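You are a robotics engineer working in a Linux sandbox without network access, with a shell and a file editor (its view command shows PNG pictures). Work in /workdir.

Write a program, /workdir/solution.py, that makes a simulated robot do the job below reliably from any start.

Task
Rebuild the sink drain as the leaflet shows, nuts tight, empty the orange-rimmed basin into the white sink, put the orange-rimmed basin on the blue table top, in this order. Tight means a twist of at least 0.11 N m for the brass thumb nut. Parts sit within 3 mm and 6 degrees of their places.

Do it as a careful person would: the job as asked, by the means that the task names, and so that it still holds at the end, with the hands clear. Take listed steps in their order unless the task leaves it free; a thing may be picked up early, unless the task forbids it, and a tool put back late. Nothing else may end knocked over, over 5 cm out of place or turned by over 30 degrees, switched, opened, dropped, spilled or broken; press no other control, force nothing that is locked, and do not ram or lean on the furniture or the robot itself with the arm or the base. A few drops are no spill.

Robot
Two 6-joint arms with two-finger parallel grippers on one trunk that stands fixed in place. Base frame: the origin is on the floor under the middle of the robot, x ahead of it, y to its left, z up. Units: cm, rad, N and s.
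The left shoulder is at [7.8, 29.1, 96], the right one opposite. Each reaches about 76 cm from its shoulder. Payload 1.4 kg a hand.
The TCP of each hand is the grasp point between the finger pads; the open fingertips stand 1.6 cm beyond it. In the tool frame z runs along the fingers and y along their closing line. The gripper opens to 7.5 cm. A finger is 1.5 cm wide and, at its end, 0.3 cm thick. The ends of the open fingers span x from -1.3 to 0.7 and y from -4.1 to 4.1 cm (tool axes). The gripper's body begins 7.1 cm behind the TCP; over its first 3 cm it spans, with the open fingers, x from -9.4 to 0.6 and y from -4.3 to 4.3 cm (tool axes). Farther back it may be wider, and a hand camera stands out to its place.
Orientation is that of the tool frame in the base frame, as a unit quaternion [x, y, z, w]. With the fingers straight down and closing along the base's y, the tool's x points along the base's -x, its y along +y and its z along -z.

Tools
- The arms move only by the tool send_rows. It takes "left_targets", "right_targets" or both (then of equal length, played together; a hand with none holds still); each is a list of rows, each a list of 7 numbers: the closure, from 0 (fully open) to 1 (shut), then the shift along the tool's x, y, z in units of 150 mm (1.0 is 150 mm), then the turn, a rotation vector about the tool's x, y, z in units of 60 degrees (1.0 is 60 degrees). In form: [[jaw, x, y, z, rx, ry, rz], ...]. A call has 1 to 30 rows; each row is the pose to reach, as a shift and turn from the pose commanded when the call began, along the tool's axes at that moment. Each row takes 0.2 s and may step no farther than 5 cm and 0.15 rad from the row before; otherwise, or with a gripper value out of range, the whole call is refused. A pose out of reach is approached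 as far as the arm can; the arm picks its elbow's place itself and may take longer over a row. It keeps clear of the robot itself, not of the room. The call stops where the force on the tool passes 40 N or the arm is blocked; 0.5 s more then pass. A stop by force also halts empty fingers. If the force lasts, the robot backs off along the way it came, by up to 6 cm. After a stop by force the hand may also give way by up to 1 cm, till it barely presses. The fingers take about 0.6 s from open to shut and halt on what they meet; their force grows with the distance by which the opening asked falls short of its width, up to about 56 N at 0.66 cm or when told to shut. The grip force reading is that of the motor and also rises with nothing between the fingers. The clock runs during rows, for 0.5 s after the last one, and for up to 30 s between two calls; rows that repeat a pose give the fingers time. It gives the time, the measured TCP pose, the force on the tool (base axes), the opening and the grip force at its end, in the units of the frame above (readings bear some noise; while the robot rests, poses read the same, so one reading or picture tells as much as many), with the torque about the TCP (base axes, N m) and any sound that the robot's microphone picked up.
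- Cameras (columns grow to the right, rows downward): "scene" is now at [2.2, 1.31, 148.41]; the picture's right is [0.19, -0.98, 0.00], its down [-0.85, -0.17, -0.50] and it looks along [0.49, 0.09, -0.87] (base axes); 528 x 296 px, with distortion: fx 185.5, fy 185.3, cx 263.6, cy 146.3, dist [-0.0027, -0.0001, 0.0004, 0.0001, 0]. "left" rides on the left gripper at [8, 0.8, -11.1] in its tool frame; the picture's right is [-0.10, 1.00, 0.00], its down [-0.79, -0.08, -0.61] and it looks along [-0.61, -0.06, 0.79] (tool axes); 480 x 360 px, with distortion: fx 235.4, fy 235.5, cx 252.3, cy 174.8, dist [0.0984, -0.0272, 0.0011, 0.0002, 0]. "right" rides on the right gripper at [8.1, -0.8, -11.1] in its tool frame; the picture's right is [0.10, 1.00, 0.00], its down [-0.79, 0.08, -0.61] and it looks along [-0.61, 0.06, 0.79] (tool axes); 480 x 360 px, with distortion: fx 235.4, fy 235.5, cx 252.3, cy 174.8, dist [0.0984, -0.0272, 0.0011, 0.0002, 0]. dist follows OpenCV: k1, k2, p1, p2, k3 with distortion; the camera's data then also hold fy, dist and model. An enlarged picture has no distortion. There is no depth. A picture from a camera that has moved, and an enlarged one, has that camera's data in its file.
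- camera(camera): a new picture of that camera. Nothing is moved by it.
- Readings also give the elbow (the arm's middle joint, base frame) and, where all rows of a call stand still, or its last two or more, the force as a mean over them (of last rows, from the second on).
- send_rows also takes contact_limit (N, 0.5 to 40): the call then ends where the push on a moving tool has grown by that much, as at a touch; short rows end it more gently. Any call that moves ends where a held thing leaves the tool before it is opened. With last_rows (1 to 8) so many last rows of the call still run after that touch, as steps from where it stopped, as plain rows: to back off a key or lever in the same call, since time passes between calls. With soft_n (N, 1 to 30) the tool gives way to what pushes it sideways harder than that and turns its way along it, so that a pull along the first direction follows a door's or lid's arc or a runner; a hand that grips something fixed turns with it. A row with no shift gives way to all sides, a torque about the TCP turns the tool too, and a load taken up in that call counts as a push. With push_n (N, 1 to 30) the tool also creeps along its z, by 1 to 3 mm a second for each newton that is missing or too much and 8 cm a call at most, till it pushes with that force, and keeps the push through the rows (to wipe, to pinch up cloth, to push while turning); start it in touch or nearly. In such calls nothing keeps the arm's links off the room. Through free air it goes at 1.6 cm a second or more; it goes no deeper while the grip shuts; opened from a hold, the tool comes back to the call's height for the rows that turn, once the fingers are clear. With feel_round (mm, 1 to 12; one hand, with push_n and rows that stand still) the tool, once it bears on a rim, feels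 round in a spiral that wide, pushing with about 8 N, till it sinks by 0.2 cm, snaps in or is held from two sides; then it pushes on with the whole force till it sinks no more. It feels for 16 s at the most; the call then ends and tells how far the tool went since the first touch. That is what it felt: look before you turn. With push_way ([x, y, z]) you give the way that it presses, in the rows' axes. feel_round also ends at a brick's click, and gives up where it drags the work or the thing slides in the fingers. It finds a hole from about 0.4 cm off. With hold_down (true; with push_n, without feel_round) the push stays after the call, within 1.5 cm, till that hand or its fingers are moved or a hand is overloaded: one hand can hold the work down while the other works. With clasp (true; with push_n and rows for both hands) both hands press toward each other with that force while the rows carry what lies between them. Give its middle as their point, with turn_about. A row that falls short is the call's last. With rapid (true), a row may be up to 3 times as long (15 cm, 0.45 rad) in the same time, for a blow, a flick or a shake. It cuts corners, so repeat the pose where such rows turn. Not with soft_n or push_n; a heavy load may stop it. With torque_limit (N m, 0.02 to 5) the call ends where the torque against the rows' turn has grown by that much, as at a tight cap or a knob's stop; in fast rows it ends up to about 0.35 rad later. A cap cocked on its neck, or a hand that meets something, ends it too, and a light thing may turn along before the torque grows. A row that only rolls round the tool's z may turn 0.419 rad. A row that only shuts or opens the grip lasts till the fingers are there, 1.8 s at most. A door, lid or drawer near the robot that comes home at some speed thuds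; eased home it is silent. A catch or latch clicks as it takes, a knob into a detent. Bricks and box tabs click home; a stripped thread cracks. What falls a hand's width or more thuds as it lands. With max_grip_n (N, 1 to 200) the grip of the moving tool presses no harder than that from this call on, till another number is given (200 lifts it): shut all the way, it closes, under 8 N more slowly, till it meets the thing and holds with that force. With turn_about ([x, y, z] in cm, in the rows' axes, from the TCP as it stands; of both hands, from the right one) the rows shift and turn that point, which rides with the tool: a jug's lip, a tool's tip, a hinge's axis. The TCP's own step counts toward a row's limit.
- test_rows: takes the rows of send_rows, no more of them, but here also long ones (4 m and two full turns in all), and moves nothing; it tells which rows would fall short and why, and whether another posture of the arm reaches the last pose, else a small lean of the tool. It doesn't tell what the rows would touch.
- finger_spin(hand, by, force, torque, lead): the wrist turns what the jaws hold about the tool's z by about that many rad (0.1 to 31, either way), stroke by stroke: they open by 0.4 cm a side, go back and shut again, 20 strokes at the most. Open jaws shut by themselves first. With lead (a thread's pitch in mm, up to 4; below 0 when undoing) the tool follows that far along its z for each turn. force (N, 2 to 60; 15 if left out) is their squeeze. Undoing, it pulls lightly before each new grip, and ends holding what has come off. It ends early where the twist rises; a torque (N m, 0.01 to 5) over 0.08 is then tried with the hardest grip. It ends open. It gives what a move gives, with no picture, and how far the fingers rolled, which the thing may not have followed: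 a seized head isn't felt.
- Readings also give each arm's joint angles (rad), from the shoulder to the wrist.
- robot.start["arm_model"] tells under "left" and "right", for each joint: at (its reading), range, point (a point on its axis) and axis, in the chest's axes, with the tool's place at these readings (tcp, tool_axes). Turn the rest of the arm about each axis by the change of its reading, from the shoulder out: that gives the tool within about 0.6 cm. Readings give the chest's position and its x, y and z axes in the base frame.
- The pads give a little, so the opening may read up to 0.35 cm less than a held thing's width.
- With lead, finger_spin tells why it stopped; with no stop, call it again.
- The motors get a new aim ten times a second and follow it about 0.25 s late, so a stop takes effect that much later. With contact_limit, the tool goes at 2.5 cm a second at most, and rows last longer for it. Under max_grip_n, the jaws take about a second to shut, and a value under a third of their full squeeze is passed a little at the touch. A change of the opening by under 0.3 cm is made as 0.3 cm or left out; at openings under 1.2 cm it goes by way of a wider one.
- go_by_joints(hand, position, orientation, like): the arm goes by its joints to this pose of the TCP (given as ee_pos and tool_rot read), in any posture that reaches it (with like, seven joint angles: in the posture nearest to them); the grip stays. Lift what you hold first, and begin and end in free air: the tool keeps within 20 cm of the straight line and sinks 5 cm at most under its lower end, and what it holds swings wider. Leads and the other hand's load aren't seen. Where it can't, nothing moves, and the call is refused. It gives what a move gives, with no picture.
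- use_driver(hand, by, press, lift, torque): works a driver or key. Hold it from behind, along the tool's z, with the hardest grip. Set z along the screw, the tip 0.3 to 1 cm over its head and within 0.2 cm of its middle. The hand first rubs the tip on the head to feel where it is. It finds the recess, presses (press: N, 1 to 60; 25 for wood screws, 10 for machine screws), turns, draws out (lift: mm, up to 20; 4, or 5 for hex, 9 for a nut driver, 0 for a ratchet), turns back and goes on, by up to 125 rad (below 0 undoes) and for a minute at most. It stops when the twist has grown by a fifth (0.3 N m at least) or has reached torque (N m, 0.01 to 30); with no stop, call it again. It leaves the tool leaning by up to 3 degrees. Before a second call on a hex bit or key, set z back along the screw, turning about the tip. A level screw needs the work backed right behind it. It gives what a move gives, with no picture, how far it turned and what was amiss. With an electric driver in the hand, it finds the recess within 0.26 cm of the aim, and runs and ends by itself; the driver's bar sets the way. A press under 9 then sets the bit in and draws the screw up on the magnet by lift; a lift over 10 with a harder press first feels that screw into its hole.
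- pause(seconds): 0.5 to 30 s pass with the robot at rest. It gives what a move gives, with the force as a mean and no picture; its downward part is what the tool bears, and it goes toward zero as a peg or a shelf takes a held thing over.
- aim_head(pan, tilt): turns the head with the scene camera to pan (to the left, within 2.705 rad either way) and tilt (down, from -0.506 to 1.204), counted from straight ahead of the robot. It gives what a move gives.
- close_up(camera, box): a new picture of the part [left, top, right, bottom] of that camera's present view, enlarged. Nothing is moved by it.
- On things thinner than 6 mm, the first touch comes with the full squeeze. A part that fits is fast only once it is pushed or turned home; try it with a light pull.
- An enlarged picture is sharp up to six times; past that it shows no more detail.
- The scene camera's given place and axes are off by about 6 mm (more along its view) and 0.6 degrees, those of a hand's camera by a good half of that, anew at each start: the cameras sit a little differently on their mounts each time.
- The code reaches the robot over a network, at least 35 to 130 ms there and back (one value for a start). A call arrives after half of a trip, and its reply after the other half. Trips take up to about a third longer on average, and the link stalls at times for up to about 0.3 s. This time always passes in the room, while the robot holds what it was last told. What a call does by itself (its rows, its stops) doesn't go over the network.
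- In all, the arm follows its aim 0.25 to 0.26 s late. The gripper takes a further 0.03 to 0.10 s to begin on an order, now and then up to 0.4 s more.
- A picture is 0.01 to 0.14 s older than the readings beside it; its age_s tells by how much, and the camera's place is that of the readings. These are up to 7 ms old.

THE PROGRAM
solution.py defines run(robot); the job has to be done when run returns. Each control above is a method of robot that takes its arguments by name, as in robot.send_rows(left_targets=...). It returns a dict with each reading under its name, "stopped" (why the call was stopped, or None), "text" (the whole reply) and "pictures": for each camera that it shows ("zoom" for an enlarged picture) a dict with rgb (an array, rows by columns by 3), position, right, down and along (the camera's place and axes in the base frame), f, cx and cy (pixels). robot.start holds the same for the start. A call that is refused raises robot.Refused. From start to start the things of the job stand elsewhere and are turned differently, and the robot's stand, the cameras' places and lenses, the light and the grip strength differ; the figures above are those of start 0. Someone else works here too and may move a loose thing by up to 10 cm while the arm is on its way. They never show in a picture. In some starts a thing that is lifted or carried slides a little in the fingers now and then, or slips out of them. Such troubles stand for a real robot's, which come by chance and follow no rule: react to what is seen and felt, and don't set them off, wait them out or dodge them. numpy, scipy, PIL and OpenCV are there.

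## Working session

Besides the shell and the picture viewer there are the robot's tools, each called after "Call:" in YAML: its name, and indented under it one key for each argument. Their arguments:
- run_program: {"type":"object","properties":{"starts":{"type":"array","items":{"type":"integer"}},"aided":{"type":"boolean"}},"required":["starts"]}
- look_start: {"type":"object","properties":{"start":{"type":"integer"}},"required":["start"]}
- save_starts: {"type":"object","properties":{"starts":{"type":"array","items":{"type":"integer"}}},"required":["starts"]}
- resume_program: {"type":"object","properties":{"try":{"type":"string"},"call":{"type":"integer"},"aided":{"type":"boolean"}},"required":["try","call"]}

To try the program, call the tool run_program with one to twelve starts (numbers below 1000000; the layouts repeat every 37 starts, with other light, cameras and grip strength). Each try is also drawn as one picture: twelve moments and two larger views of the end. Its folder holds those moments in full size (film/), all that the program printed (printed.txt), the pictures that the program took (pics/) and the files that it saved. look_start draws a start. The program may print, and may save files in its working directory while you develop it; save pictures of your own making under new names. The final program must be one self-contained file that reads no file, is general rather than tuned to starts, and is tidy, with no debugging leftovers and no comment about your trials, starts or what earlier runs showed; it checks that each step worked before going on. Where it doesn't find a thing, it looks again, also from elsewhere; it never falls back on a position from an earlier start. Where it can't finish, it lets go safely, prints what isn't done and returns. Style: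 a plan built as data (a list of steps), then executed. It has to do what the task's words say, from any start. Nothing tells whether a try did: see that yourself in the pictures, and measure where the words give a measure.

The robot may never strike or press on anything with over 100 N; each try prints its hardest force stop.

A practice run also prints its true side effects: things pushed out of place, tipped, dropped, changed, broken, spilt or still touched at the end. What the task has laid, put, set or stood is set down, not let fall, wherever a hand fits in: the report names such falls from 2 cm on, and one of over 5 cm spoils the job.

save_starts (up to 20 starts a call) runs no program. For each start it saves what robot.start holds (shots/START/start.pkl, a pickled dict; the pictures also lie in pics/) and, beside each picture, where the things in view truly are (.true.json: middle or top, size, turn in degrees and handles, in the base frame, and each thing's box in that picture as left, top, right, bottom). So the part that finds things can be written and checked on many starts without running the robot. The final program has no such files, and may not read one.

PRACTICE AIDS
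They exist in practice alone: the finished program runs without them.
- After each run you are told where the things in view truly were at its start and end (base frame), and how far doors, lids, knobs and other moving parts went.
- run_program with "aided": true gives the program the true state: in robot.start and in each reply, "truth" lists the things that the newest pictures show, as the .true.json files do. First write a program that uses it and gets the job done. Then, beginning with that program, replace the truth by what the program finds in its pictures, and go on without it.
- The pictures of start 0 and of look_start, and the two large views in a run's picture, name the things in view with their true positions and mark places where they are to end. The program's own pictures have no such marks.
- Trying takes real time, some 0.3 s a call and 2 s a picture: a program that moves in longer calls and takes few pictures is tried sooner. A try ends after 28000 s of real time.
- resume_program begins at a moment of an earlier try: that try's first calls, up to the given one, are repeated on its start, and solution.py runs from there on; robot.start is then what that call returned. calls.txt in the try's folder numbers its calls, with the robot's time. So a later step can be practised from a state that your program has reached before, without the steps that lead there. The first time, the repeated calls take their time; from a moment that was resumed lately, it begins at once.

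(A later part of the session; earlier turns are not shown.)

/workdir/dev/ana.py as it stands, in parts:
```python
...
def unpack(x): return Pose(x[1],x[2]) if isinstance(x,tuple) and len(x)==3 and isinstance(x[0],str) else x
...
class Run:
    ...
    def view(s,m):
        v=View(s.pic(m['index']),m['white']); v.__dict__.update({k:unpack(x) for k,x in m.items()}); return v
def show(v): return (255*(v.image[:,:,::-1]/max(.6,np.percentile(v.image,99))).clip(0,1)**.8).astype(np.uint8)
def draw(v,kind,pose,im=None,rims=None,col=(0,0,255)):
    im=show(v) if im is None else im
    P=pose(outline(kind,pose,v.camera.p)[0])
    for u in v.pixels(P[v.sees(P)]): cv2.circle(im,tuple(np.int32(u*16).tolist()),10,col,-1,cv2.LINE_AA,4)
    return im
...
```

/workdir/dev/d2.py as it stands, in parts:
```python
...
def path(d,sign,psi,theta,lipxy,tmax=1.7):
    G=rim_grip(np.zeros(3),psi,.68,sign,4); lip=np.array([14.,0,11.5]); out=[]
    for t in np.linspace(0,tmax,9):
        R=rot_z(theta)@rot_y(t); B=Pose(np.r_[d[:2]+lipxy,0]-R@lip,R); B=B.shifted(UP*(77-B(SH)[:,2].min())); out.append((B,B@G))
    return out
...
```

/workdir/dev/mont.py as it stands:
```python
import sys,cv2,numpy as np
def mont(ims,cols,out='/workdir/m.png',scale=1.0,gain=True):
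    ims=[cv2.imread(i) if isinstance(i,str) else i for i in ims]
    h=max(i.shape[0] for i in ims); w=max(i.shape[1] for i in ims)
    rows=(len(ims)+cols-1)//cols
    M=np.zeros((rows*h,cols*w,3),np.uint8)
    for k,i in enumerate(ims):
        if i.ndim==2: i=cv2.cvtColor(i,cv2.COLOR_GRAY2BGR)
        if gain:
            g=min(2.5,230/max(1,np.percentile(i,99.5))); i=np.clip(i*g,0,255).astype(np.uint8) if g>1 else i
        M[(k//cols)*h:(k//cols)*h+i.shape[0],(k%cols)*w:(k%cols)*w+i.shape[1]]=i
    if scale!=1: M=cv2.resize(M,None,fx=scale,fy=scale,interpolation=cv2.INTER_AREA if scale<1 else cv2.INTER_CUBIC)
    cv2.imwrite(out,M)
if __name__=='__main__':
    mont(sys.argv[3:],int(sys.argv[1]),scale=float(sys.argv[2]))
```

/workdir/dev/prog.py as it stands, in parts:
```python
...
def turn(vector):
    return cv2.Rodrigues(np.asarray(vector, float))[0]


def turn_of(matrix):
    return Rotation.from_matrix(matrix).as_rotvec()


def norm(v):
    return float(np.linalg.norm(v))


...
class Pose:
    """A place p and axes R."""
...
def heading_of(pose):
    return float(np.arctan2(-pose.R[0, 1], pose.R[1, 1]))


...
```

```bash
cd /workdir/dev && grep "p55 " ../runs/031_start5/lines.txt | cut -c1-200; grep -h "fit#" ../runs/031_start{3,5,18,16}/lines.txt | grep -E " (sieve|ring|funnel|cup) at .* 6[0-5]\.[0-9 ]+\] d" | cut -c1-170; cat > /tmp/a.py <<'E'
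import sys; sys.path.insert(0,'/workdir/dev')
from ana import *
ims=[]
for r,i in (('31.5',55),('31.16',35),('31.18',31),('31.3',31),('31.16',28),('31.3',24)):
    R=Run(r); F=[f for f in R.fits if f['view']['index']==i]; v=R.view(F[-1]['view']); im=show(v)
    for f in F: draw(v,f['kind'],unpack(f['pose']),im)
    ims.append(im)
mont(ims,3,scale=1.1,gain=False)
E
python3 /tmp/a.py
```

```text
      fit#76 p55 flange at [46.12 -9.64 67.08] d [-0.03 -0.08  0.08] tilt [-0.  -0.1] sup 0.65 seen 1.00 err 0.09
[214 341s p55] < sight_drain  L p55 [46.16 -9.57 67.  ] = [46.12 -9.64 67.08]  sieve[ 46.8 -10.1  65.5] y21.0 t0
      fit#77 p55 sieve at [45.96 -9.71 65.14] d [-0.17 -0.06  0.4 ] tilt [-0. -0.] sup 0.95 seen 0.85 err 0.12
      fit#51 p38 ring at [46.99  5.37 64.3 ] d [ 0.03 -0.24  0.1 ] tilt [-0.1 -0.4] sup 0.80 seen 0.71 err 0.40
      fit#63 p45 funnel at [46.93  5.58 62.61] d [-0.04 -0.13  0.32] tilt [ 0.1 -0.2] sup 0.95 seen 0.70 err 0.17
      fit#75 p52 sieve at [46.91  5.53 65.07] d [-0.04 -0.13  0.39] tilt [-0.1  0. ] sup 0.95 seen 0.87 err 0.11
      fit#53 p41 ring at [46.04 -9.81 64.29] d [-0.07 -0.19  0.04] tilt [ 0.3 -0.5] sup 0.82 seen 0.62 err 0.23
      fit#65 p48 funnel at [46.12 -9.68 62.63] d [-0.14 -0.1   0.31] tilt [-0.  -0.2] sup 0.99 seen 0.64 err 0.18
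      fit#77 p55 sieve at [45.96 -9.71 65.14] d [-0.17 -0.06  0.4 ] tilt [-0. -0.] sup 0.95 seen 0.85 err 0.12
      fit#51 p38 ring at [42.58  4.9  64.25] d [0.03 0.01 0.1 ] tilt [-0.5 -1. ] sup 0.75 seen 0.68 err 0.17
      fit#63 p45 funnel at [42.5   4.97 62.54] d [-0.08  0.05  0.3 ] tilt [-0.1  0.1] sup 1.00 seen 0.66 err 0.08
      fit#75 p52 sieve at [42.73  4.83 65.04] d [ 0.1  -0.09  0.38] tilt [-0.1  0. ] sup 0.86 seen 1.00 err 0.14
```

View /workdir/m.png

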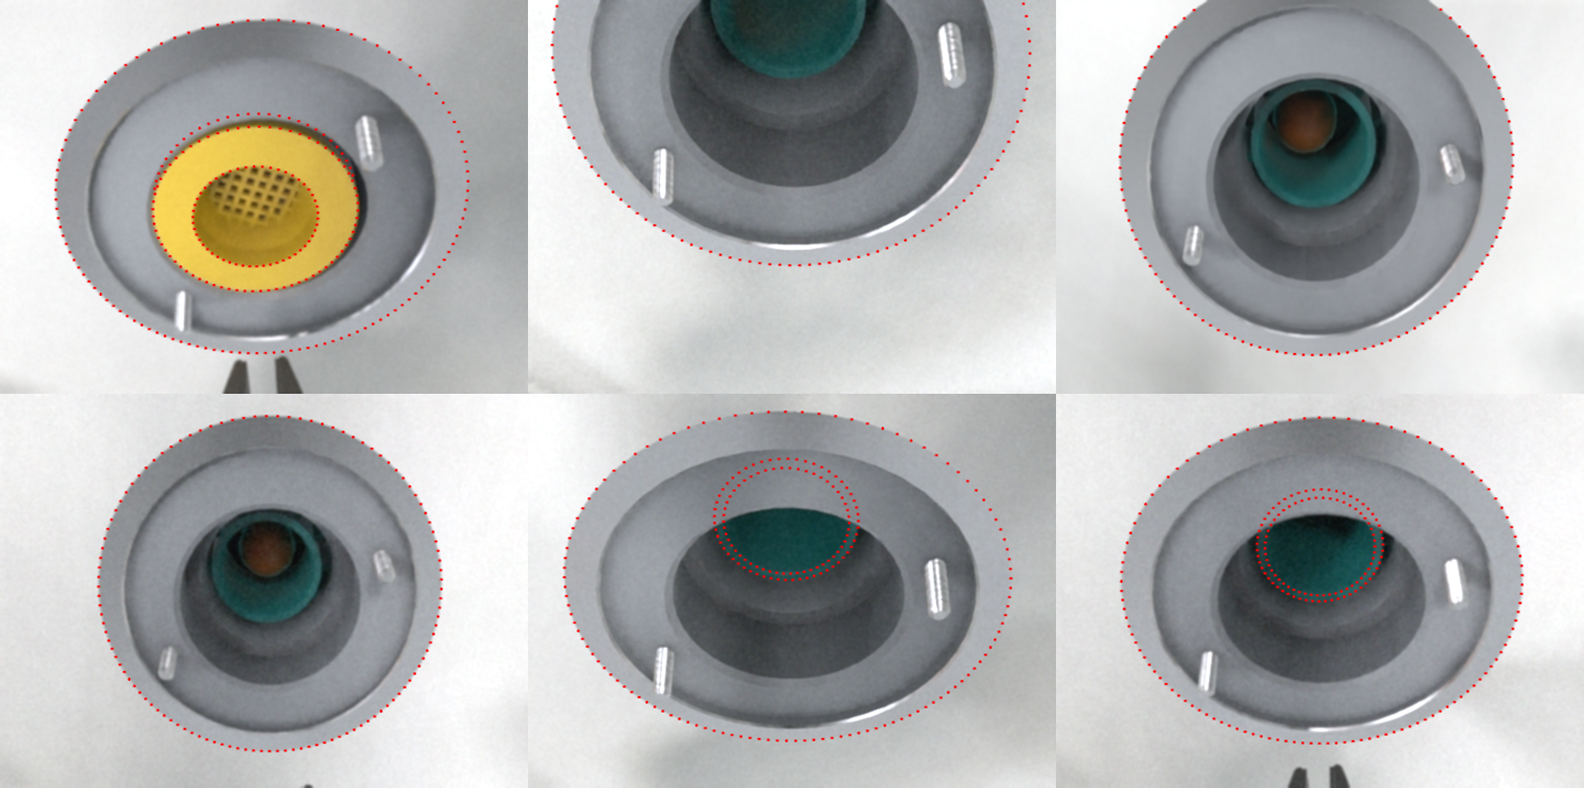

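```bash
cd /workdir/dev && cat > /tmp/a.py <<'E'
import sys; sys.path.insert(0,'/workdir/dev')
from ana import *
for r,c in (('28.0',110),('30.18',107),('30.5',108),('31.3',106),('31.18',106),('31.5',107),('31.16',116)):
    R=Run(r); h='right' if r.endswith('.5') else 'left'
    print(r)
    for k in range(c-3,c+2):
        x=R.calls[k][2]
        b=[t for t in x.get('truth',[]) if 'float' in t['name']]
        P=Pose(x[h+'_ee_pos'],Rotation.from_quat(x[h+'_tool_rot']).as_matrix())
        print('  ',k,P.p,'hd %.2f tilt %.2f'%(heading_of(P),np.pi-P.tilt),x[h+'_finger_gap'],x[h+'_grasp_force'],x[h+'_force'],[(t['centre'],t['yaw'],t['tilt']) for t in b])
E
python3 /tmp/a.py
```

```text
28.0
   107 [46.54 -4.7  66.17] hd -0.33 tilt 0.32 2.05 32.8 [-0.6, 0.4, 0.3] [([46.8, -5.0, 65.1], -132.0, 1)]
   108 [46.66 -4.72 65.31] hd -0.33 tilt 0.32 2.05 32.9 [-3.2, 1.6, 1.9] [([46.9, -5.1, 64.3], -132.0, 1)]
   109 [46.48 -4.66 64.54] hd -0.33 tilt 0.32 2.05 32.7 [-1.7, 0.3, 0.9] [([46.8, -5.0, 63.5], -132.0, 1)]
   110 [46.76 -4.82 64.56] hd -0.33 tilt 0.32 2.44 0.1 [-1.0, 1.3, 0.8] [([47.0, -5.2, 60.8], -132.0, 1)]
   111 [46.73 -4.77 64.4 ] hd -0.33 tilt 0.33 1.24 0.0 [0.0, -0.7, 1.0] [([47.0, -5.2, 60.8], -132.0, 1)]
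30.18
   104 [41.41  4.94 66.2 ] hd -0.17 tilt 0.24 2.04 32.7 [-0.9, 0.5, 0.2] [([41.9, 5.0, 65.2], 61.0, 6)]
   105 [41.45  4.97 65.19] hd -0.17 tilt 0.24 2.04 32.5 [-0.1, 1.0, 1.3] [([41.9, 4.9, 64.2], 61.0, 6)]
   106 [41.48  4.95 64.53] hd -0.17 tilt 0.24 2.04 32.4 [-0.7, -0.2, 0.0] [([41.9, 4.9, 63.5], 61.0, 6)]
   107 [41.52  4.92 64.54] hd -0.17 tilt 0.24 2.44 0.0 [-0.6, 0.7, 0.1] [([41.9, 4.9, 60.8], 60.0, 6)]
   108 [41.52  4.92 64.52] hd -0.17 tilt 0.24 1.24 0.0 [-0.7, 1.0, 1.2] [([41.9, 4.9, 60.8], 60.0, 6)]
30.5
   105 [46.52 -9.91 64.81] hd 0.27 tilt 0.16 2.04 33.6 [-0.9, -0.4, 0.6] [([46.8, -10.2, 63.8], 107.0, 2)]
   106 [46.58 -9.93 64.49] hd 0.27 tilt 0.16 2.04 33.3 [-3.1, -1.8, 3.8] [([46.8, -10.2, 63.5], 107.0, 2)]
   107 [46.57 -9.95 64.48] hd 0.28 tilt 0.15 2.04 33.4 [-3.9, -1.9, 7.5] [([46.8, -10.2, 63.5], 107.0, 2)]
   108 [ 46.48 -10.    64.53] hd 0.28 tilt 0.15 2.33 0.1 [-5.1, -3.0, 8.2] [([46.7, -10.6, 61.0], 118.0, 24)]
   109 [46.81 -9.92 64.39] hd 0.27 tilt 0.16 1.08 0.0 [-0.7, -0.2, 6.2] [([47.0, -10.0, 60.8], 117.0, 15)]
31.3
   103 [46.61  4.44 66.69] hd -0.34 tilt 0.16 2.02 34.3 [-0.8, 0.2, 0.8] [([46.9, 4.8, 65.4], -140.0, 12)]
   104 [46.64  4.3  65.67] hd -0.34 tilt 0.16 2.02 34.6 [-2.9, 1.4, 2.0] [([47.0, 4.8, 64.3], -140.0, 12)]
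   105 [46.68  4.42 65.03] hd -0.34 tilt 0.16 2.02 34.1 [-0.8, 0.7, 0.3] [([46.9, 4.8, 63.7], -140.0, 12)]
   106 [46.65  4.6  65.04] hd -0.34 tilt 0.16 2.44 0.1 [-3.9, 1.5, 3.0] [([47.0, 4.8, 60.8], -140.0, 12)]
   107 [46.71  4.55 65.08] hd -0.34 tilt 0.16 1.23 0.1 [-0.3, -0.6, 0.7] [([47.0, 4.8, 60.8], -140.0, 12)]
31.18
   103 [41.38  4.93 66.18] hd -0.17 tilt 0.25 2.04 32.6 [1.0, 0.3, -0.3] [([41.8, 5.0, 65.2], 61.0, 7)]
   104 [41.44  4.88 65.1 ] hd -0.17 tilt 0.25 2.04 31.6 [-2.8, 3.0, 1.7] [([41.9, 5.0, 64.2], 61.0, 7)]
   105 [41.54  5.   64.47] hd -0.17 tilt 0.25 2.04 32.0 [-1.1, 0.0, 0.7] [([41.9, 4.9, 63.5], 61.0, 7)]
   106 [41.61  4.92 64.48] hd -0.17 tilt 0.25 2.44 0.0 [-0.3, 0.4, 0.7] [([42.0, 4.7, 60.8], 60.0, 15)]
   107 [41.59  4.84 64.4 ] hd -0.17 tilt 0.25 1.14 0.1 [-0.8, 1.9, 1.3] [([42.0, 4.6, 60.8], 60.0, 15)]
31.5
   104 [ 46.75 -10.02  66.43] hd 0.29 tilt 0.19 2.04 33.8 [-1.0, -0.5, 0.8] [([46.9, -10.1, 65.3], 108.0, 2)]
   105 [46.7  -9.99 65.44] hd 0.29 tilt 0.19 2.04 33.9 [-0.8, -0.6, 0.9] [([46.9, -10.1, 64.4], 108.0, 2)]
   106 [46.69 -9.99 64.7 ] hd 0.29 tilt 0.19 2.04 33.9 [-2.8, -0.4, 0.7] [([46.8, -10.1, 63.6], 108.0, 2)]
   107 [46.75 -9.89 64.73] hd 0.29 tilt 0.19 2.42 0.1 [0.3, -0.2, -0.2] [([47.0, -10.1, 60.8], 108.0, 4)]
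   108 [46.79 -9.89 64.74] hd 0.29 tilt 0.19 1.22 0.1 [-1.1, 0.1, 0.8] [([47.0, -10.1, 60.8], 108.0, 4)]
31.16
   113 [ 51.05 -10.74  66.91] hd -0.36 tilt 0.62 2.05 30.7 [-4.3, 3.8, 1.5] [([51.7, -10.0, 65.4], 162.0, 1)]
   114 [ 51.19 -10.62  65.79] hd -0.35 tilt 0.62 2.05 30.6 [-1.1, 1.4, 0.8] [([51.7, -10.0, 64.3], 162.0, 1)]
   115 [ 51.23 -10.85  65.69] hd -0.35 tilt 0.63 2.05 30.3 [2.7, -2.9, -1.1] [([51.8, -10.1, 64.1], 162.0, 0)]
   116 [ 51.42 -10.75  65.64] hd -0.35 tilt 0.65 2.45 0.1 [-0.3, 0.3, 1.4] [([52.1, -9.6, 60.8], -168.0, 34)]
   117 [ 51.39 -10.78  65.62] hd -0.35 tilt 0.64 1.24 0.1 [0.2, -0.9, -0.1] [([52.1, -9.6, 60.8], -168.0, 34)]
```

```bash
cd /workdir/dev && cat > /tmp/a.py <<'E'
import sys; sys.path.insert(0,'/workdir/dev')
from ana import *
import glob
def track(r,h='right'):
    R=Run(r); cmd=None; out=[]
    for k,(c,a,x) in enumerate(R.calls):
        if 'left_ee_pos' not in x: continue
        P=Pose(x[h+'_ee_pos'],Rotation.from_quat(x[h+'_tool_rot']).as_matrix())
        if cmd is None: cmd=P
        if c=='send_rows' and h+'_targets' in a:
            row=a[h+'_targets'][-1]; new=cmd@Pose(np.array(row[1:4])*15,turn(np.array(row[4:])*np.pi/3)); 
            out.append((k,norm(new.p-P.p),norm(turn_of(new.R@P.R.T)),len(a[h+'_targets']),norm(new.p-cmd.p),x['stopped'],x[h+'_joint angles']))
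            cmd=P if x['stopped'] or 'out of reach' in x['text'] else new
    return out
if __name__=='__main__':
  for r in ['31.18','30.2','31.3','31.2','31.11','31.9','31.12','33.159','33.196','34.85']:
    o=[x for x in track(r) if x[1]>2.5]
    print(r,' '.join('%.1f/%.2f%s'%(x[1],x[2],'*B' if x[5] else '') for x in o[:26]))
E
python3 /tmp/a.py; python3 - <<'E'
import sys; sys.path.insert(0,'/workdir/dev')
from ana import *
R=Run('31.18')
for k in (444,445,446,447): print(R.calls[k][2]['text'][:900].replace('\n',' | '),'\n')
E
```

```text
31.18 3.2/0.14 3.5/0.15 3.6/0.15 3.1/0.14 3.0/0.14 3.1/0.14 3.5/0.15 4.3/0.17 5.2/0.20 6.5/0.23 7.2/0.25 12.4/0.44*B 11.8/0.40*B 2.7/0.16 3.6/0.19 4.2/0.19 5.0/0.17 5.9/0.15 6.8/0.14 6.7/0.15 6.8/0.15 7.1/0.15 7.1/0.16 6.5/0.23 6.8/0.29 7.4/0.34
30.2 3.7/0.13 4.1/0.14 4.3/0.15 4.4/0.15 3.8/0.14 3.8/0.14 3.8/0.15 4.0/0.15 4.5/0.17 5.1/0.18 6.0/0.21 6.7/0.23 7.2/0.25 7.5/0.26 11.5/0.40*B 11.5/0.39*B 10.2/0.33*B 8.6/0.28*B
31.3 2.7/0.11 3.2/0.15 3.4/0.15 3.5/0.15 3.2/0.13 3.0/0.13 3.4/0.14 3.8/0.15 4.4/0.17 5.4/0.20 6.4/0.23 7.0/0.25 7.4/0.26 7.4/0.26 7.6/0.27 7.7/0.26 7.4/0.25 6.9/0.24 6.5/0.24 6.1/0.24 5.9/0.24 5.8/0.23 5.8/0.24 5.6/0.24 5.4/0.24 5.2/0.23
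31.2 3.5/0.12 4.2/0.15 4.2/0.15 4.4/0.16 3.9/0.14 3.7/0.14 3.8/0.14 4.1/0.15 4.4/0.17 5.2/0.19 5.9/0.21 6.6/0.23 12.8/0.45*B 4.3/0.21*B 3.3/0.11 4.3/0.13 4.4/0.13 4.3/0.13 3.7/0.14 3.4/0.15 3.3/0.15 3.1/0.15 3.0/0.15 3.0/0.15 2.8/0.14 2.8/0.09
31.11 2.7/0.08 4.0/0.14 4.3/0.16 4.5/0.16 4.1/0.15 4.0/0.15 4.3/0.16 4.4/0.17 4.8/0.18 5.4/0.20 5.9/0.21 6.9/0.24 7.5/0.26 7.5/0.27 7.1/0.27 7.4/0.26 7.4/0.26 6.8/0.25 6.4/0.25 6.0/0.24 5.7/0.25 5.5/0.25 5.3/0.24 5.2/0.25 5.0/0.24 4.7/0.24
31.9 3.5/0.12 5.4/0.18 6.2/0.21 6.4/0.22 5.8/0.21 5.4/0.20 5.2/0.20 5.5/0.21 5.8/0.22 6.0/0.23 6.6/0.25 7.1/0.26 7.0/0.26 7.0/0.26 6.9/0.25 6.3/0.23 5.7/0.22 4.7/0.21 4.2/0.21 3.6/0.19 3.4/0.19 3.0/0.17 2.6/0.09 2.7/0.10 2.6/0.09 2.6/0.09
31.12 3.4/0.12 3.9/0.16 4.1/0.15 4.1/0.15 3.7/0.14 3.7/0.14 4.1/0.15 4.3/0.16 4.9/0.18 5.6/0.20 6.3/0.22 7.0/0.24 7.4/0.26 7.5/0.26 7.6/0.26 7.6/0.25 7.3/0.25 6.9/0.24 6.3/0.23 6.0/0.24 5.8/0.23 5.7/0.24 5.6/0.24 5.7/0.24 5.6/0.23 5.6/0.23
33.159 3.5/0.12 4.3/0.15 4.6/0.16 4.1/0.15 4.1/0.15 4.2/0.16 4.2/0.17 4.7/0.18 5.4/0.20 5.9/0.22 6.6/0.23 7.2/0.26 7.3/0.26 7.2/0.26 7.1/0.25 7.0/0.24 7.0/0.25 6.2/0.24 5.8/0.24 5.4/0.24 5.1/0.24 5.0/0.23 4.7/0.23 4.2/0.21 3.8/0.19 3.3/0.17
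33.196 3.6/0.11 4.5/0.15 4.5/0.16 4.2/0.15 4.0/0.15 4.1/0.16 4.2/0.16 4.7/0.18 5.3/0.20 5.9/0.22 6.8/0.24 7.4/0.26 7.3/0.26 7.1/0.26 7.1/0.25 7.0/0.25 6.8/0.24 6.2/0.24 5.7/0.24 5.5/0.24 5.2/0.23 4.9/0.23 4.7/0.23 4.2/0.21 3.8/0.19 3.2/0.17
34.85 3.8/0.11 4.3/0.15 4.7/0.16 4.4/0.16 4.0/0.16 4.0/0.15 4.0/0.15 4.3/0.17 4.9/0.18 5.5/0.20 6.6/0.24 7.3/0.26 7.0/0.26 6.3/0.25 6.6/0.25 6.7/0.24 6.6/0.24 6.1/0.24 5.5/0.24 5.2/0.23 5.0/0.23 4.9/0.23 4.8/0.23 4.7/0.23 4.1/0.22 3.8/0.21
clock: 953.2 | left_ee_pos: [15.44, 52.37, 97.65] | left_tool_rot: [-0.561, 0.828, -0.002, -0.003] | left_force: [-1.1, -0.7, 0.4] | left_wrist_torque: [0.01, 0.03, 0.01] | left_finger_gap: 3.19 | left_grasp_force: 0.1 | left_joint angles: [-1.175, 0.061, 0.0, 1.777, 1.309, 1.571, 0.017] | left_elbow: [7.39, 33.3, 122.39] | right_ee_pos: [28.64, -12.37, 88.54] | right_tool_rot: [0.273, 0.895, 0.278, 0.219] | right_force: [-0.4, -1.0, -6.3] | right_wrist_torque: [-0.72, 0.43, 0.02] | right_finger_gap: 1.89 | right_grasp_force: 54.9 | right_joint angles: [0.473, -0.368, 0.0, 2.721, 0.068, 1.48, 1.098] | right_elbow: [-0.7, -33.4, 120.6] | right joints allow a turn about the tool's z of: [0.873, -3.316] | chest position: [0.02, -0.01, 96.0] | chest axes: [[1.0, 0.0, -0.0001], [0.0, 1.0, 0.0], [0.0001, 0.0, 1.0]] | head pan, tilt: [0.15, 0.998] 

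clock: 955.0 | left_ee_pos: [15.44, 52.37, 97.65] | left_tool_rot: [-0.561, 0.828, -0.002, -0.003] | left_force: [0.2, 0.3, -0.7] | left_wrist_torque: [-0.03, 0.02, 0.04] | left_finger_gap: 3.19 | left_grasp_force: 0.2 | left_joint angles: [-1.175, 0.061, 0.0, 1.777, 1.309, 1.571, 0.017] | left_elbow: [7.39, 33.3, 122.39] | right_ee_pos: [28.42, -7.41, 88.89] | right_tool_rot: [0.277, 0.891, 0.278, 0.226] | right_force: [-1.3, -0.6, -5.4] | right_wrist_torque: [-0.68, 0.44, -0.02] | right_finger_gap: 1.89 | right_grasp_force: 54.7 | right_joint angles: [0.696, -0.258, 0.0, 2.642, 0.028, 1.644, 1.271] | right_elbow: [2.4, -33.0, 121.48] | right joints allow a turn about the tool's z of: [0.698, -3.491] | chest position: [0.02, -0.01, 96.0] | chest axes: [[1.0, 0.0, -0.0001], [0.0, 1.0, 0.0], [0.0001, 0.0, 1.0]] | head pan, tilt: [0.15, 0.998] 

clock: 957.4 | left_ee_pos: [15.46, 52.38, 97.65] | left_tool_rot: [-0.561, 0.828, -0.001, -0.003] | left_force: [-0.6, -0.6, -0.2] | left_wrist_torque: [0.0, 0.04, -0.01] | left_finger_gap: 3.19 | left_grasp_force: 0.1 | left_joint angles: [-1.173, 0.061, 0.0, 1.777, 1.309, 1.573, 0.017] | left_elbow: [7.39, 33.3, 122.39] | right_ee_pos: [26.18, -5.61, 85.78] | right_tool_rot: [0.28, 0.916, 0.198, 0.208] | right_force: [1.0, 0.3, -2.6] | right_wrist_torque: [-0.56, 0.45, -0.13] | right_finger_gap: 1.91 | right_grasp_force: 55.5 | right_joint angles: [0.855, -0.101, 0.0, 2.553, 0.143, 1.782, 1.389] | right_elbow: [5.59, -30.53, 122.3] | right joints allow a turn about the tool's z of: [0.524, -3.665] | chest position: [0.02, -0.0, 96.0] | chest axes: [[1.0, 0.0, -0.0001], [0.0, 1.0, -0.0001], [0.0001, 0.0001, 1.0]] | head pan, tilt: [0.15, 0.998] | stops so far: 1 | stopped in row 6 (right hand): the arm was blocked; the commanded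 

clock: 959.9 | left_ee_pos: [15.46, 52.37, 97.65] | left_tool_rot: [-0.561, 0.828, -0.001, -0.003] | left_force: [0.2, 0.7, 0.4] | left_wrist_torque: [0.0, -0.01, 0.01] | left_finger_gap: 3.19 | left_grasp_force: 0.0 | left_joint angles: [-1.173, 0.061, 0.0, 1.777, 1.309, 1.573, 0.017] | left_elbow: [7.39, 33.3, 122.39] | right_ee_pos: [26.08, -4.98, 86.3] | right_tool_rot: [0.271, 0.914, 0.221, 0.208] | right_force: [-1.9, -2.0, -8.4] | right_wrist_torque: [-0.82, 0.49, 0.01] | right_finger_gap: 1.91 | right_grasp_force: 54.8 | right_joint angles: [0.862, -0.119, 0.0, 2.567, 0.103, 1.763, 1.381] | right_elbow: [5.31, -30.78, 122.2] | right joints allow a turn about the tool's z of: [0.524, -3.665] | chest position: [0.02, -0.01, 96.0] | chest axes: [[1.0, 0.0, -0.0001], [0.0, 1.0, 0.0], [0.0001, 0.0, 1.0]] | head pan, tilt: [0.15, 0.998] | stops so far: 2 | stopped in row 7 (right hand): the arm was blocked; the commanded pose is 
```

```bash
cd /workdir && grep -B2 -A1 "was blocked" runs/03[0-4]*/lines.txt runs/02[89]*/lines.txt | cut -c1-210 | sed 's/^runs.//; s/.lines.txt//' | head -50
```

```text
030_start2-[54 93s p15] bear True miss [ 0.67 -0.26  0.29] 0.032 sag [-0.   -0.04 -0.05 -0.15 -0.04  0.04] F [-1. -1. -5.] gap 1.89 held [45.42 -5.84 79.43] ax[ 1.5 -0.3] basin[46.5 -4.4 84.9] y-
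030_start2-[55 95s p15] bear True miss [ 0.44 -0.2   0.16] 0.028 sag [-0.   -0.03 -0.05 -0.16 -0.02  0.04] F [-0.  0. -6.] gap 1.89 held [45.5  -0.99 79.69] ax[ 1.2 -0.6] basin[46.6  0.4 85. ] y-
030_start2:[56 97s p15]   >> send_rows stopped in row 6 (right hand): the arm was blocked; the commanded pose is now the measured one
030_start2-[56 97s p15] bear False miss [2.3  1.66 2.9 ] 0.146 sag [-0.   -0.03 -0.05 -0.16 -0.02  0.04] F [-0. -1. -4.] gap 1.87 held [42.39  1.17 75.37] ax[6.3 5.2] basin[44.2  3.4 81.2] y-19.0
030_start2:[57 100s p15]   >> send_rows stopped in row 7 (right hand): the arm was blocked; the commanded pose is now the measured one
030_start2-[57 100s p15] bear False miss [2.13 1.74 2.65] 0.128 sag [-0.   -0.03 -0.05 -0.16 -0.02  0.04] F [-1.  1. -6.] gap 1.89 held [42.77  1.13 75.8 ] ax[5.8 4.4] basin[44.2  3.2 81.2] y-19.
--
030_start2-      fit#17 p16 basin at [41.85  1.43 76.46] d [-0.01 -0.    0.02] tilt [6.3 4.5] sup 0.67 seen 1.00 err 0.42
030_start2-[58 100s p16] sight_basin_held sup 0.67 seen 1.00 at [41.85  1.43 76.46] ax[6.3 4.5]  held [42.77  1.13 75.8 ] ax[5.8 4.4] basin[44.2  3.2 81.3] y-19.0 t7
030_start2:[59 102s p16]   >> send_rows stopped in row 7 (right hand): the arm was blocked; the commanded pose is now the measured one
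030_start2-[59 102s p16] bear False miss [1.57 1.06 1.89] 0.085 sag [-0.   -0.03 -0.05 -0.16 -0.02  0.04] F [-2. -2. -7.] gap 1.89 held [41.11 -5.15 73.41] ax[9.5 5.7] basin[42.8 -2.9 78.8] y-20.
030_start2:[60 104s p16]   >> send_rows stopped in row 5 (right hand): the arm was blocked; the commanded pose is now the measured one
030_start2-[60 104s p16] bear False miss [0.67 0.82 0.46] 0.031 sag [-0.   -0.03 -0.05 -0.16 -0.02  0.04] F [-1. -0. -8.] gap 1.89 held [42.44 -4.61 75.35] ax[6.7 4.8] basin[43.8 -2.5 80.7] y-19.
--
031_start18-[445 953s p83] bear True miss [1.21 0.11 0.85] 0.058 sag [-0.   -0.03 -0.04 -0.14 -0.06  0.04] F [-0. -1. -6.] gap 1.89 held [35.07 -1.62 78.93] ax[ 3.2 -0. ] basin[34.9 -2.  83.9] y-
031_start18-[446 955s p83] bear True miss [ 0.79 -0.    0.49] 0.041 sag [-0.   -0.03 -0.04 -0.16 -0.04  0.04] F [-1. -1. -5.] gap 1.89 held [35.27  3.09 79.33] ax[2.  0.2] basin[35.   2.7 84.3] y
031_start18:[447 957s p83]   >> send_rows stopped in row 6 (right hand): the arm was blocked; the commanded pose is now the measured one
031_start18-[447 957s p83] bear False miss [2.46 3.09 3.41] 0.193 sag [-0.   -0.03 -0.04 -0.16 -0.04  0.04] F [ 1.  0. -3.] gap 1.91 held [32.39  3.08 74.4 ] ax[6.7 8.6] basin[32.6  3.6 79.4] y-2
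031_start18:[448 960s p83]   >> send_rows stopped in row 7 (right hand): the arm was blocked; the commanded pose is now the measured one
031_start18-[448 960s p83] bear False miss [2.55 2.45 2.93] 0.157 sag [-0.   -0.03 -0.04 -0.16 -0.04  0.04] F [-2. -2. -8.] gap 1.91 held [32.24  4.29 75.35] ax[5.7 6.6] basin[32.1  4.6 80.2] y-2
--
031_start2-[52 89s p15] bear True miss [ 0.8  -0.4   0.49] 0.043 sag [-0.   -0.04 -0.04 -0.12 -0.08  0.04] F [ 1. -1. -7.] gap 1.87 held [ 45.64 -15.36  79.2 ] ax[ 2.1 -1.1] basin[ 46.8 -13.9  85
031_start2-[53 91s p15] bear True miss [ 0.78 -0.25  0.3 ] 0.038 sag [-0.   -0.03 -0.04 -0.14 -0.06  0.04] F [ 0. -0. -6.] gap 1.87 held [ 45.45 -10.62  79.44] ax[ 1.7 -0.7] basin[46.5 -9.1 85.1]
031_start2:[54 93s p15]   >> send_rows stopped in row 6 (right hand): the arm was blocked; the commanded pose is now the measured one
031_start2-[54 93s p15] bear False miss [4.18 2.2  4.05] 0.226 sag [-0.   -0.03 -0.04 -0.14 -0.06  0.04] F [ 0.  0. -4.] gap 1.89 held [40.22 -9.64 73.33] ax[11.   6.5] basin[42.3 -7.4 78.8] y-20
--
031_start2-[56 97s p15] bear True miss [-0.9  -0.6  -1.83] 0.071 sag [ 0.01  0.02 -0.02 -0.05  0.    0.04] F [-1. -1. -7.] gap 1.87 held [47.41 -0.32 82.56] ax[-3.4 -1.6] basin[47.8  1.1 87.9] y-
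031_start2-[57 99s p15] bear True miss [-0.09 -0.06 -0.73] 0.028 sag [ 0.01  0.03 -0.02 -0.05  0.01  0.07] F [-1. -2. -8.] gap 1.87 held [46.11  3.68 80.82] ax[-1.   0.2] basin[46.8  5.3 86.1] y-
031_start2:[58 101s p15]   >> send_rows stopped in row 6 (right hand): the arm was blocked; the commanded pose is now the measured one
031_start2-[58 101s p15] bear False miss [1.39 1.51 1.7 ] 0.127 sag [ 0.01  0.03 -0.02 -0.05  0.01  0.07] F [-1. -0. -2.] gap 1.85 held [43.55  6.18 76.94] ax[2.9 6.1] basin[44.8  8.6 82.8] y-18.
--
029_start12-[58 96s p17] bear True miss [-0.47  4.21  1.15] 0.177 sag [ 0.03 -0.03 -0.05 -0.15 -0.   -0.07] F [ -1. -10.   0.] gap 1.86 held [49.32  7.99 77.32] ax[0.1 9.1] basin[48.   8.6 78.2] 
029_start12-[59 98s p17] bear True miss [-0.69  1.39 -0.92] 0.076 sag [ 0.03 -0.02 -0.04 -0.18 -0.06 -0.05] F [-0. -7. -0.] gap 1.75 held [49.88 16.92 79.49] ax[-2.4  3.1] basin[46.6 10.4 81.3] y
029_start12:[60 100s p17]   >> send_rows stopped in row 6 (right hand): the arm was blocked; the commanded pose is now the measured one
029_start12-[60 100s p17] bear False miss [-0.85  1.68  2.05] 0.093 sag [0. 0. 0. 0. 0. 0.] F [-2. -1. -1.] gap 1.75 held [48.61 17.69 78.1 ] ax[ 6.  -4.9] basin[43.9  9.1 80.1] y13.0 t39
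--
029_start12-      fit#15 p18 basin at [46.71 19.55 81.47] d [0.26 0.16 0.73] tilt [ 19.  -20.9] sup 0.67 seen 0.43 err 0.50
029_start12-[64 105s p18] < sight_rim R P[46.45 19.4  80.74] t0.52 0.80 0.06 = P[46.71 19.55 81.47] t0.52  basin[41.9 10.  80.6] y29.0 t47
029_start12:[65 107s p18]   >> send_rows stopped in row 4 (right hand): the arm was blocked; the commanded pose is now the measured one
029_start12-[65 107s p18] bear False miss [0.18 3.54 4.38] 0.213 sag [0. 0. 0. 0. 0. 0.] F [-2. -2. -0.] gap 1.70 held [45.65 16.05 78.94] ax[ 23.8 -23.2] basin[40.   7.  78.5] y31.0 t55
029_start12:[66 110s p18]   >> send_rows stopped in row 9 (right hand): the arm was blocked; the commanded pose is now the measured one
029_start12-[66 110s p18] bear False miss [-0.14  3.78  4.39] 0.199 sag [0. 0. 0. 0. 0. 0.] F [ 1. -0. -2.] gap 1.68 held [46.01 16.01 79.01] ax[ 23.7 -24.1] basin[40.2  6.9 78.5] y32.0 t56
--
029_start12-[69 113s p19] bear True miss [ 0.8  -2.2  -0.54] 0.100 sag [-0.01 -0.01 -0.    0.08  0.09  0.01] F [-2.  2. -3.] gap 1.68 held [46.56 10.15 79.88] ax[ 17.5 -24.2] basin[38.   2.9 79.4
029_start12-[70 114s p19] bear True miss [ 0.08 -3.67 -2.48] 0.157 sag [-0.03 -0.    0.02  0.14  0.14  0.01] F [-1.  6. -0.] gap 1.68 held [48.16  7.68 81.86] ax[ 12.8 -27.2] basin[39.2  3.1 80.5
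029_start12:[71 116s p19]   >> send_rows stopped in row 4 (right hand): the arm was blocked; the commanded pose is now the measured one
029_start12-[71 116s p19] bear False miss [ 0.14 -6.2  -4.4 ] 0.286 sag [0. 0. 0. 0. 0. 0.] F [ 0. -1. -3.] gap 1.68 held [48.66  7.22 83.36] ax[ 10.3 -32.2] basin[39.6  4.6 80.9] y22.0 t57
```

```bash
cd /workdir/dev; wc -l src/*.py; ls
```

```text
  335 src/a_base.py
  398 src/b_vision.py
  248 src/c_hand.py
  236 src/d_site.py
  398 src/e_parts.py
  219 src/f_basin.py
   50 src/g_plan.py
 1884 total
a1.py
a2.py
a3.py
a4.py
a5.py
a6.py
a7.py
ana.py
b1.py
b2.py
b3.py
b4.py
b5.py
b6.py
b7.py
b8.py
b9.py
build.sh
c1.py
cm.py
d1.py
d2.py
d3.py
d4.py
d5.py
d6.py
dbg.py
e1.py
e10.py
e11.py
e2.py
e3.py
e4.py
e5.py
e6.py
e7.py
e8.py
e9.py
fr.py
kin.py
lib0.py
lib1.py
mk.sh
mont.py
off.py
prog.py
res.py
rz.py
s1.py
s2.py
src
src_old1
t1.py
t10.py
t11.py
t12.py
t13.py
t2.py
t3.py
t4.py
t5.py
t6.py
t7.py
t8.py
t9.py
vis0.py
vis1.py
wrap.py
```

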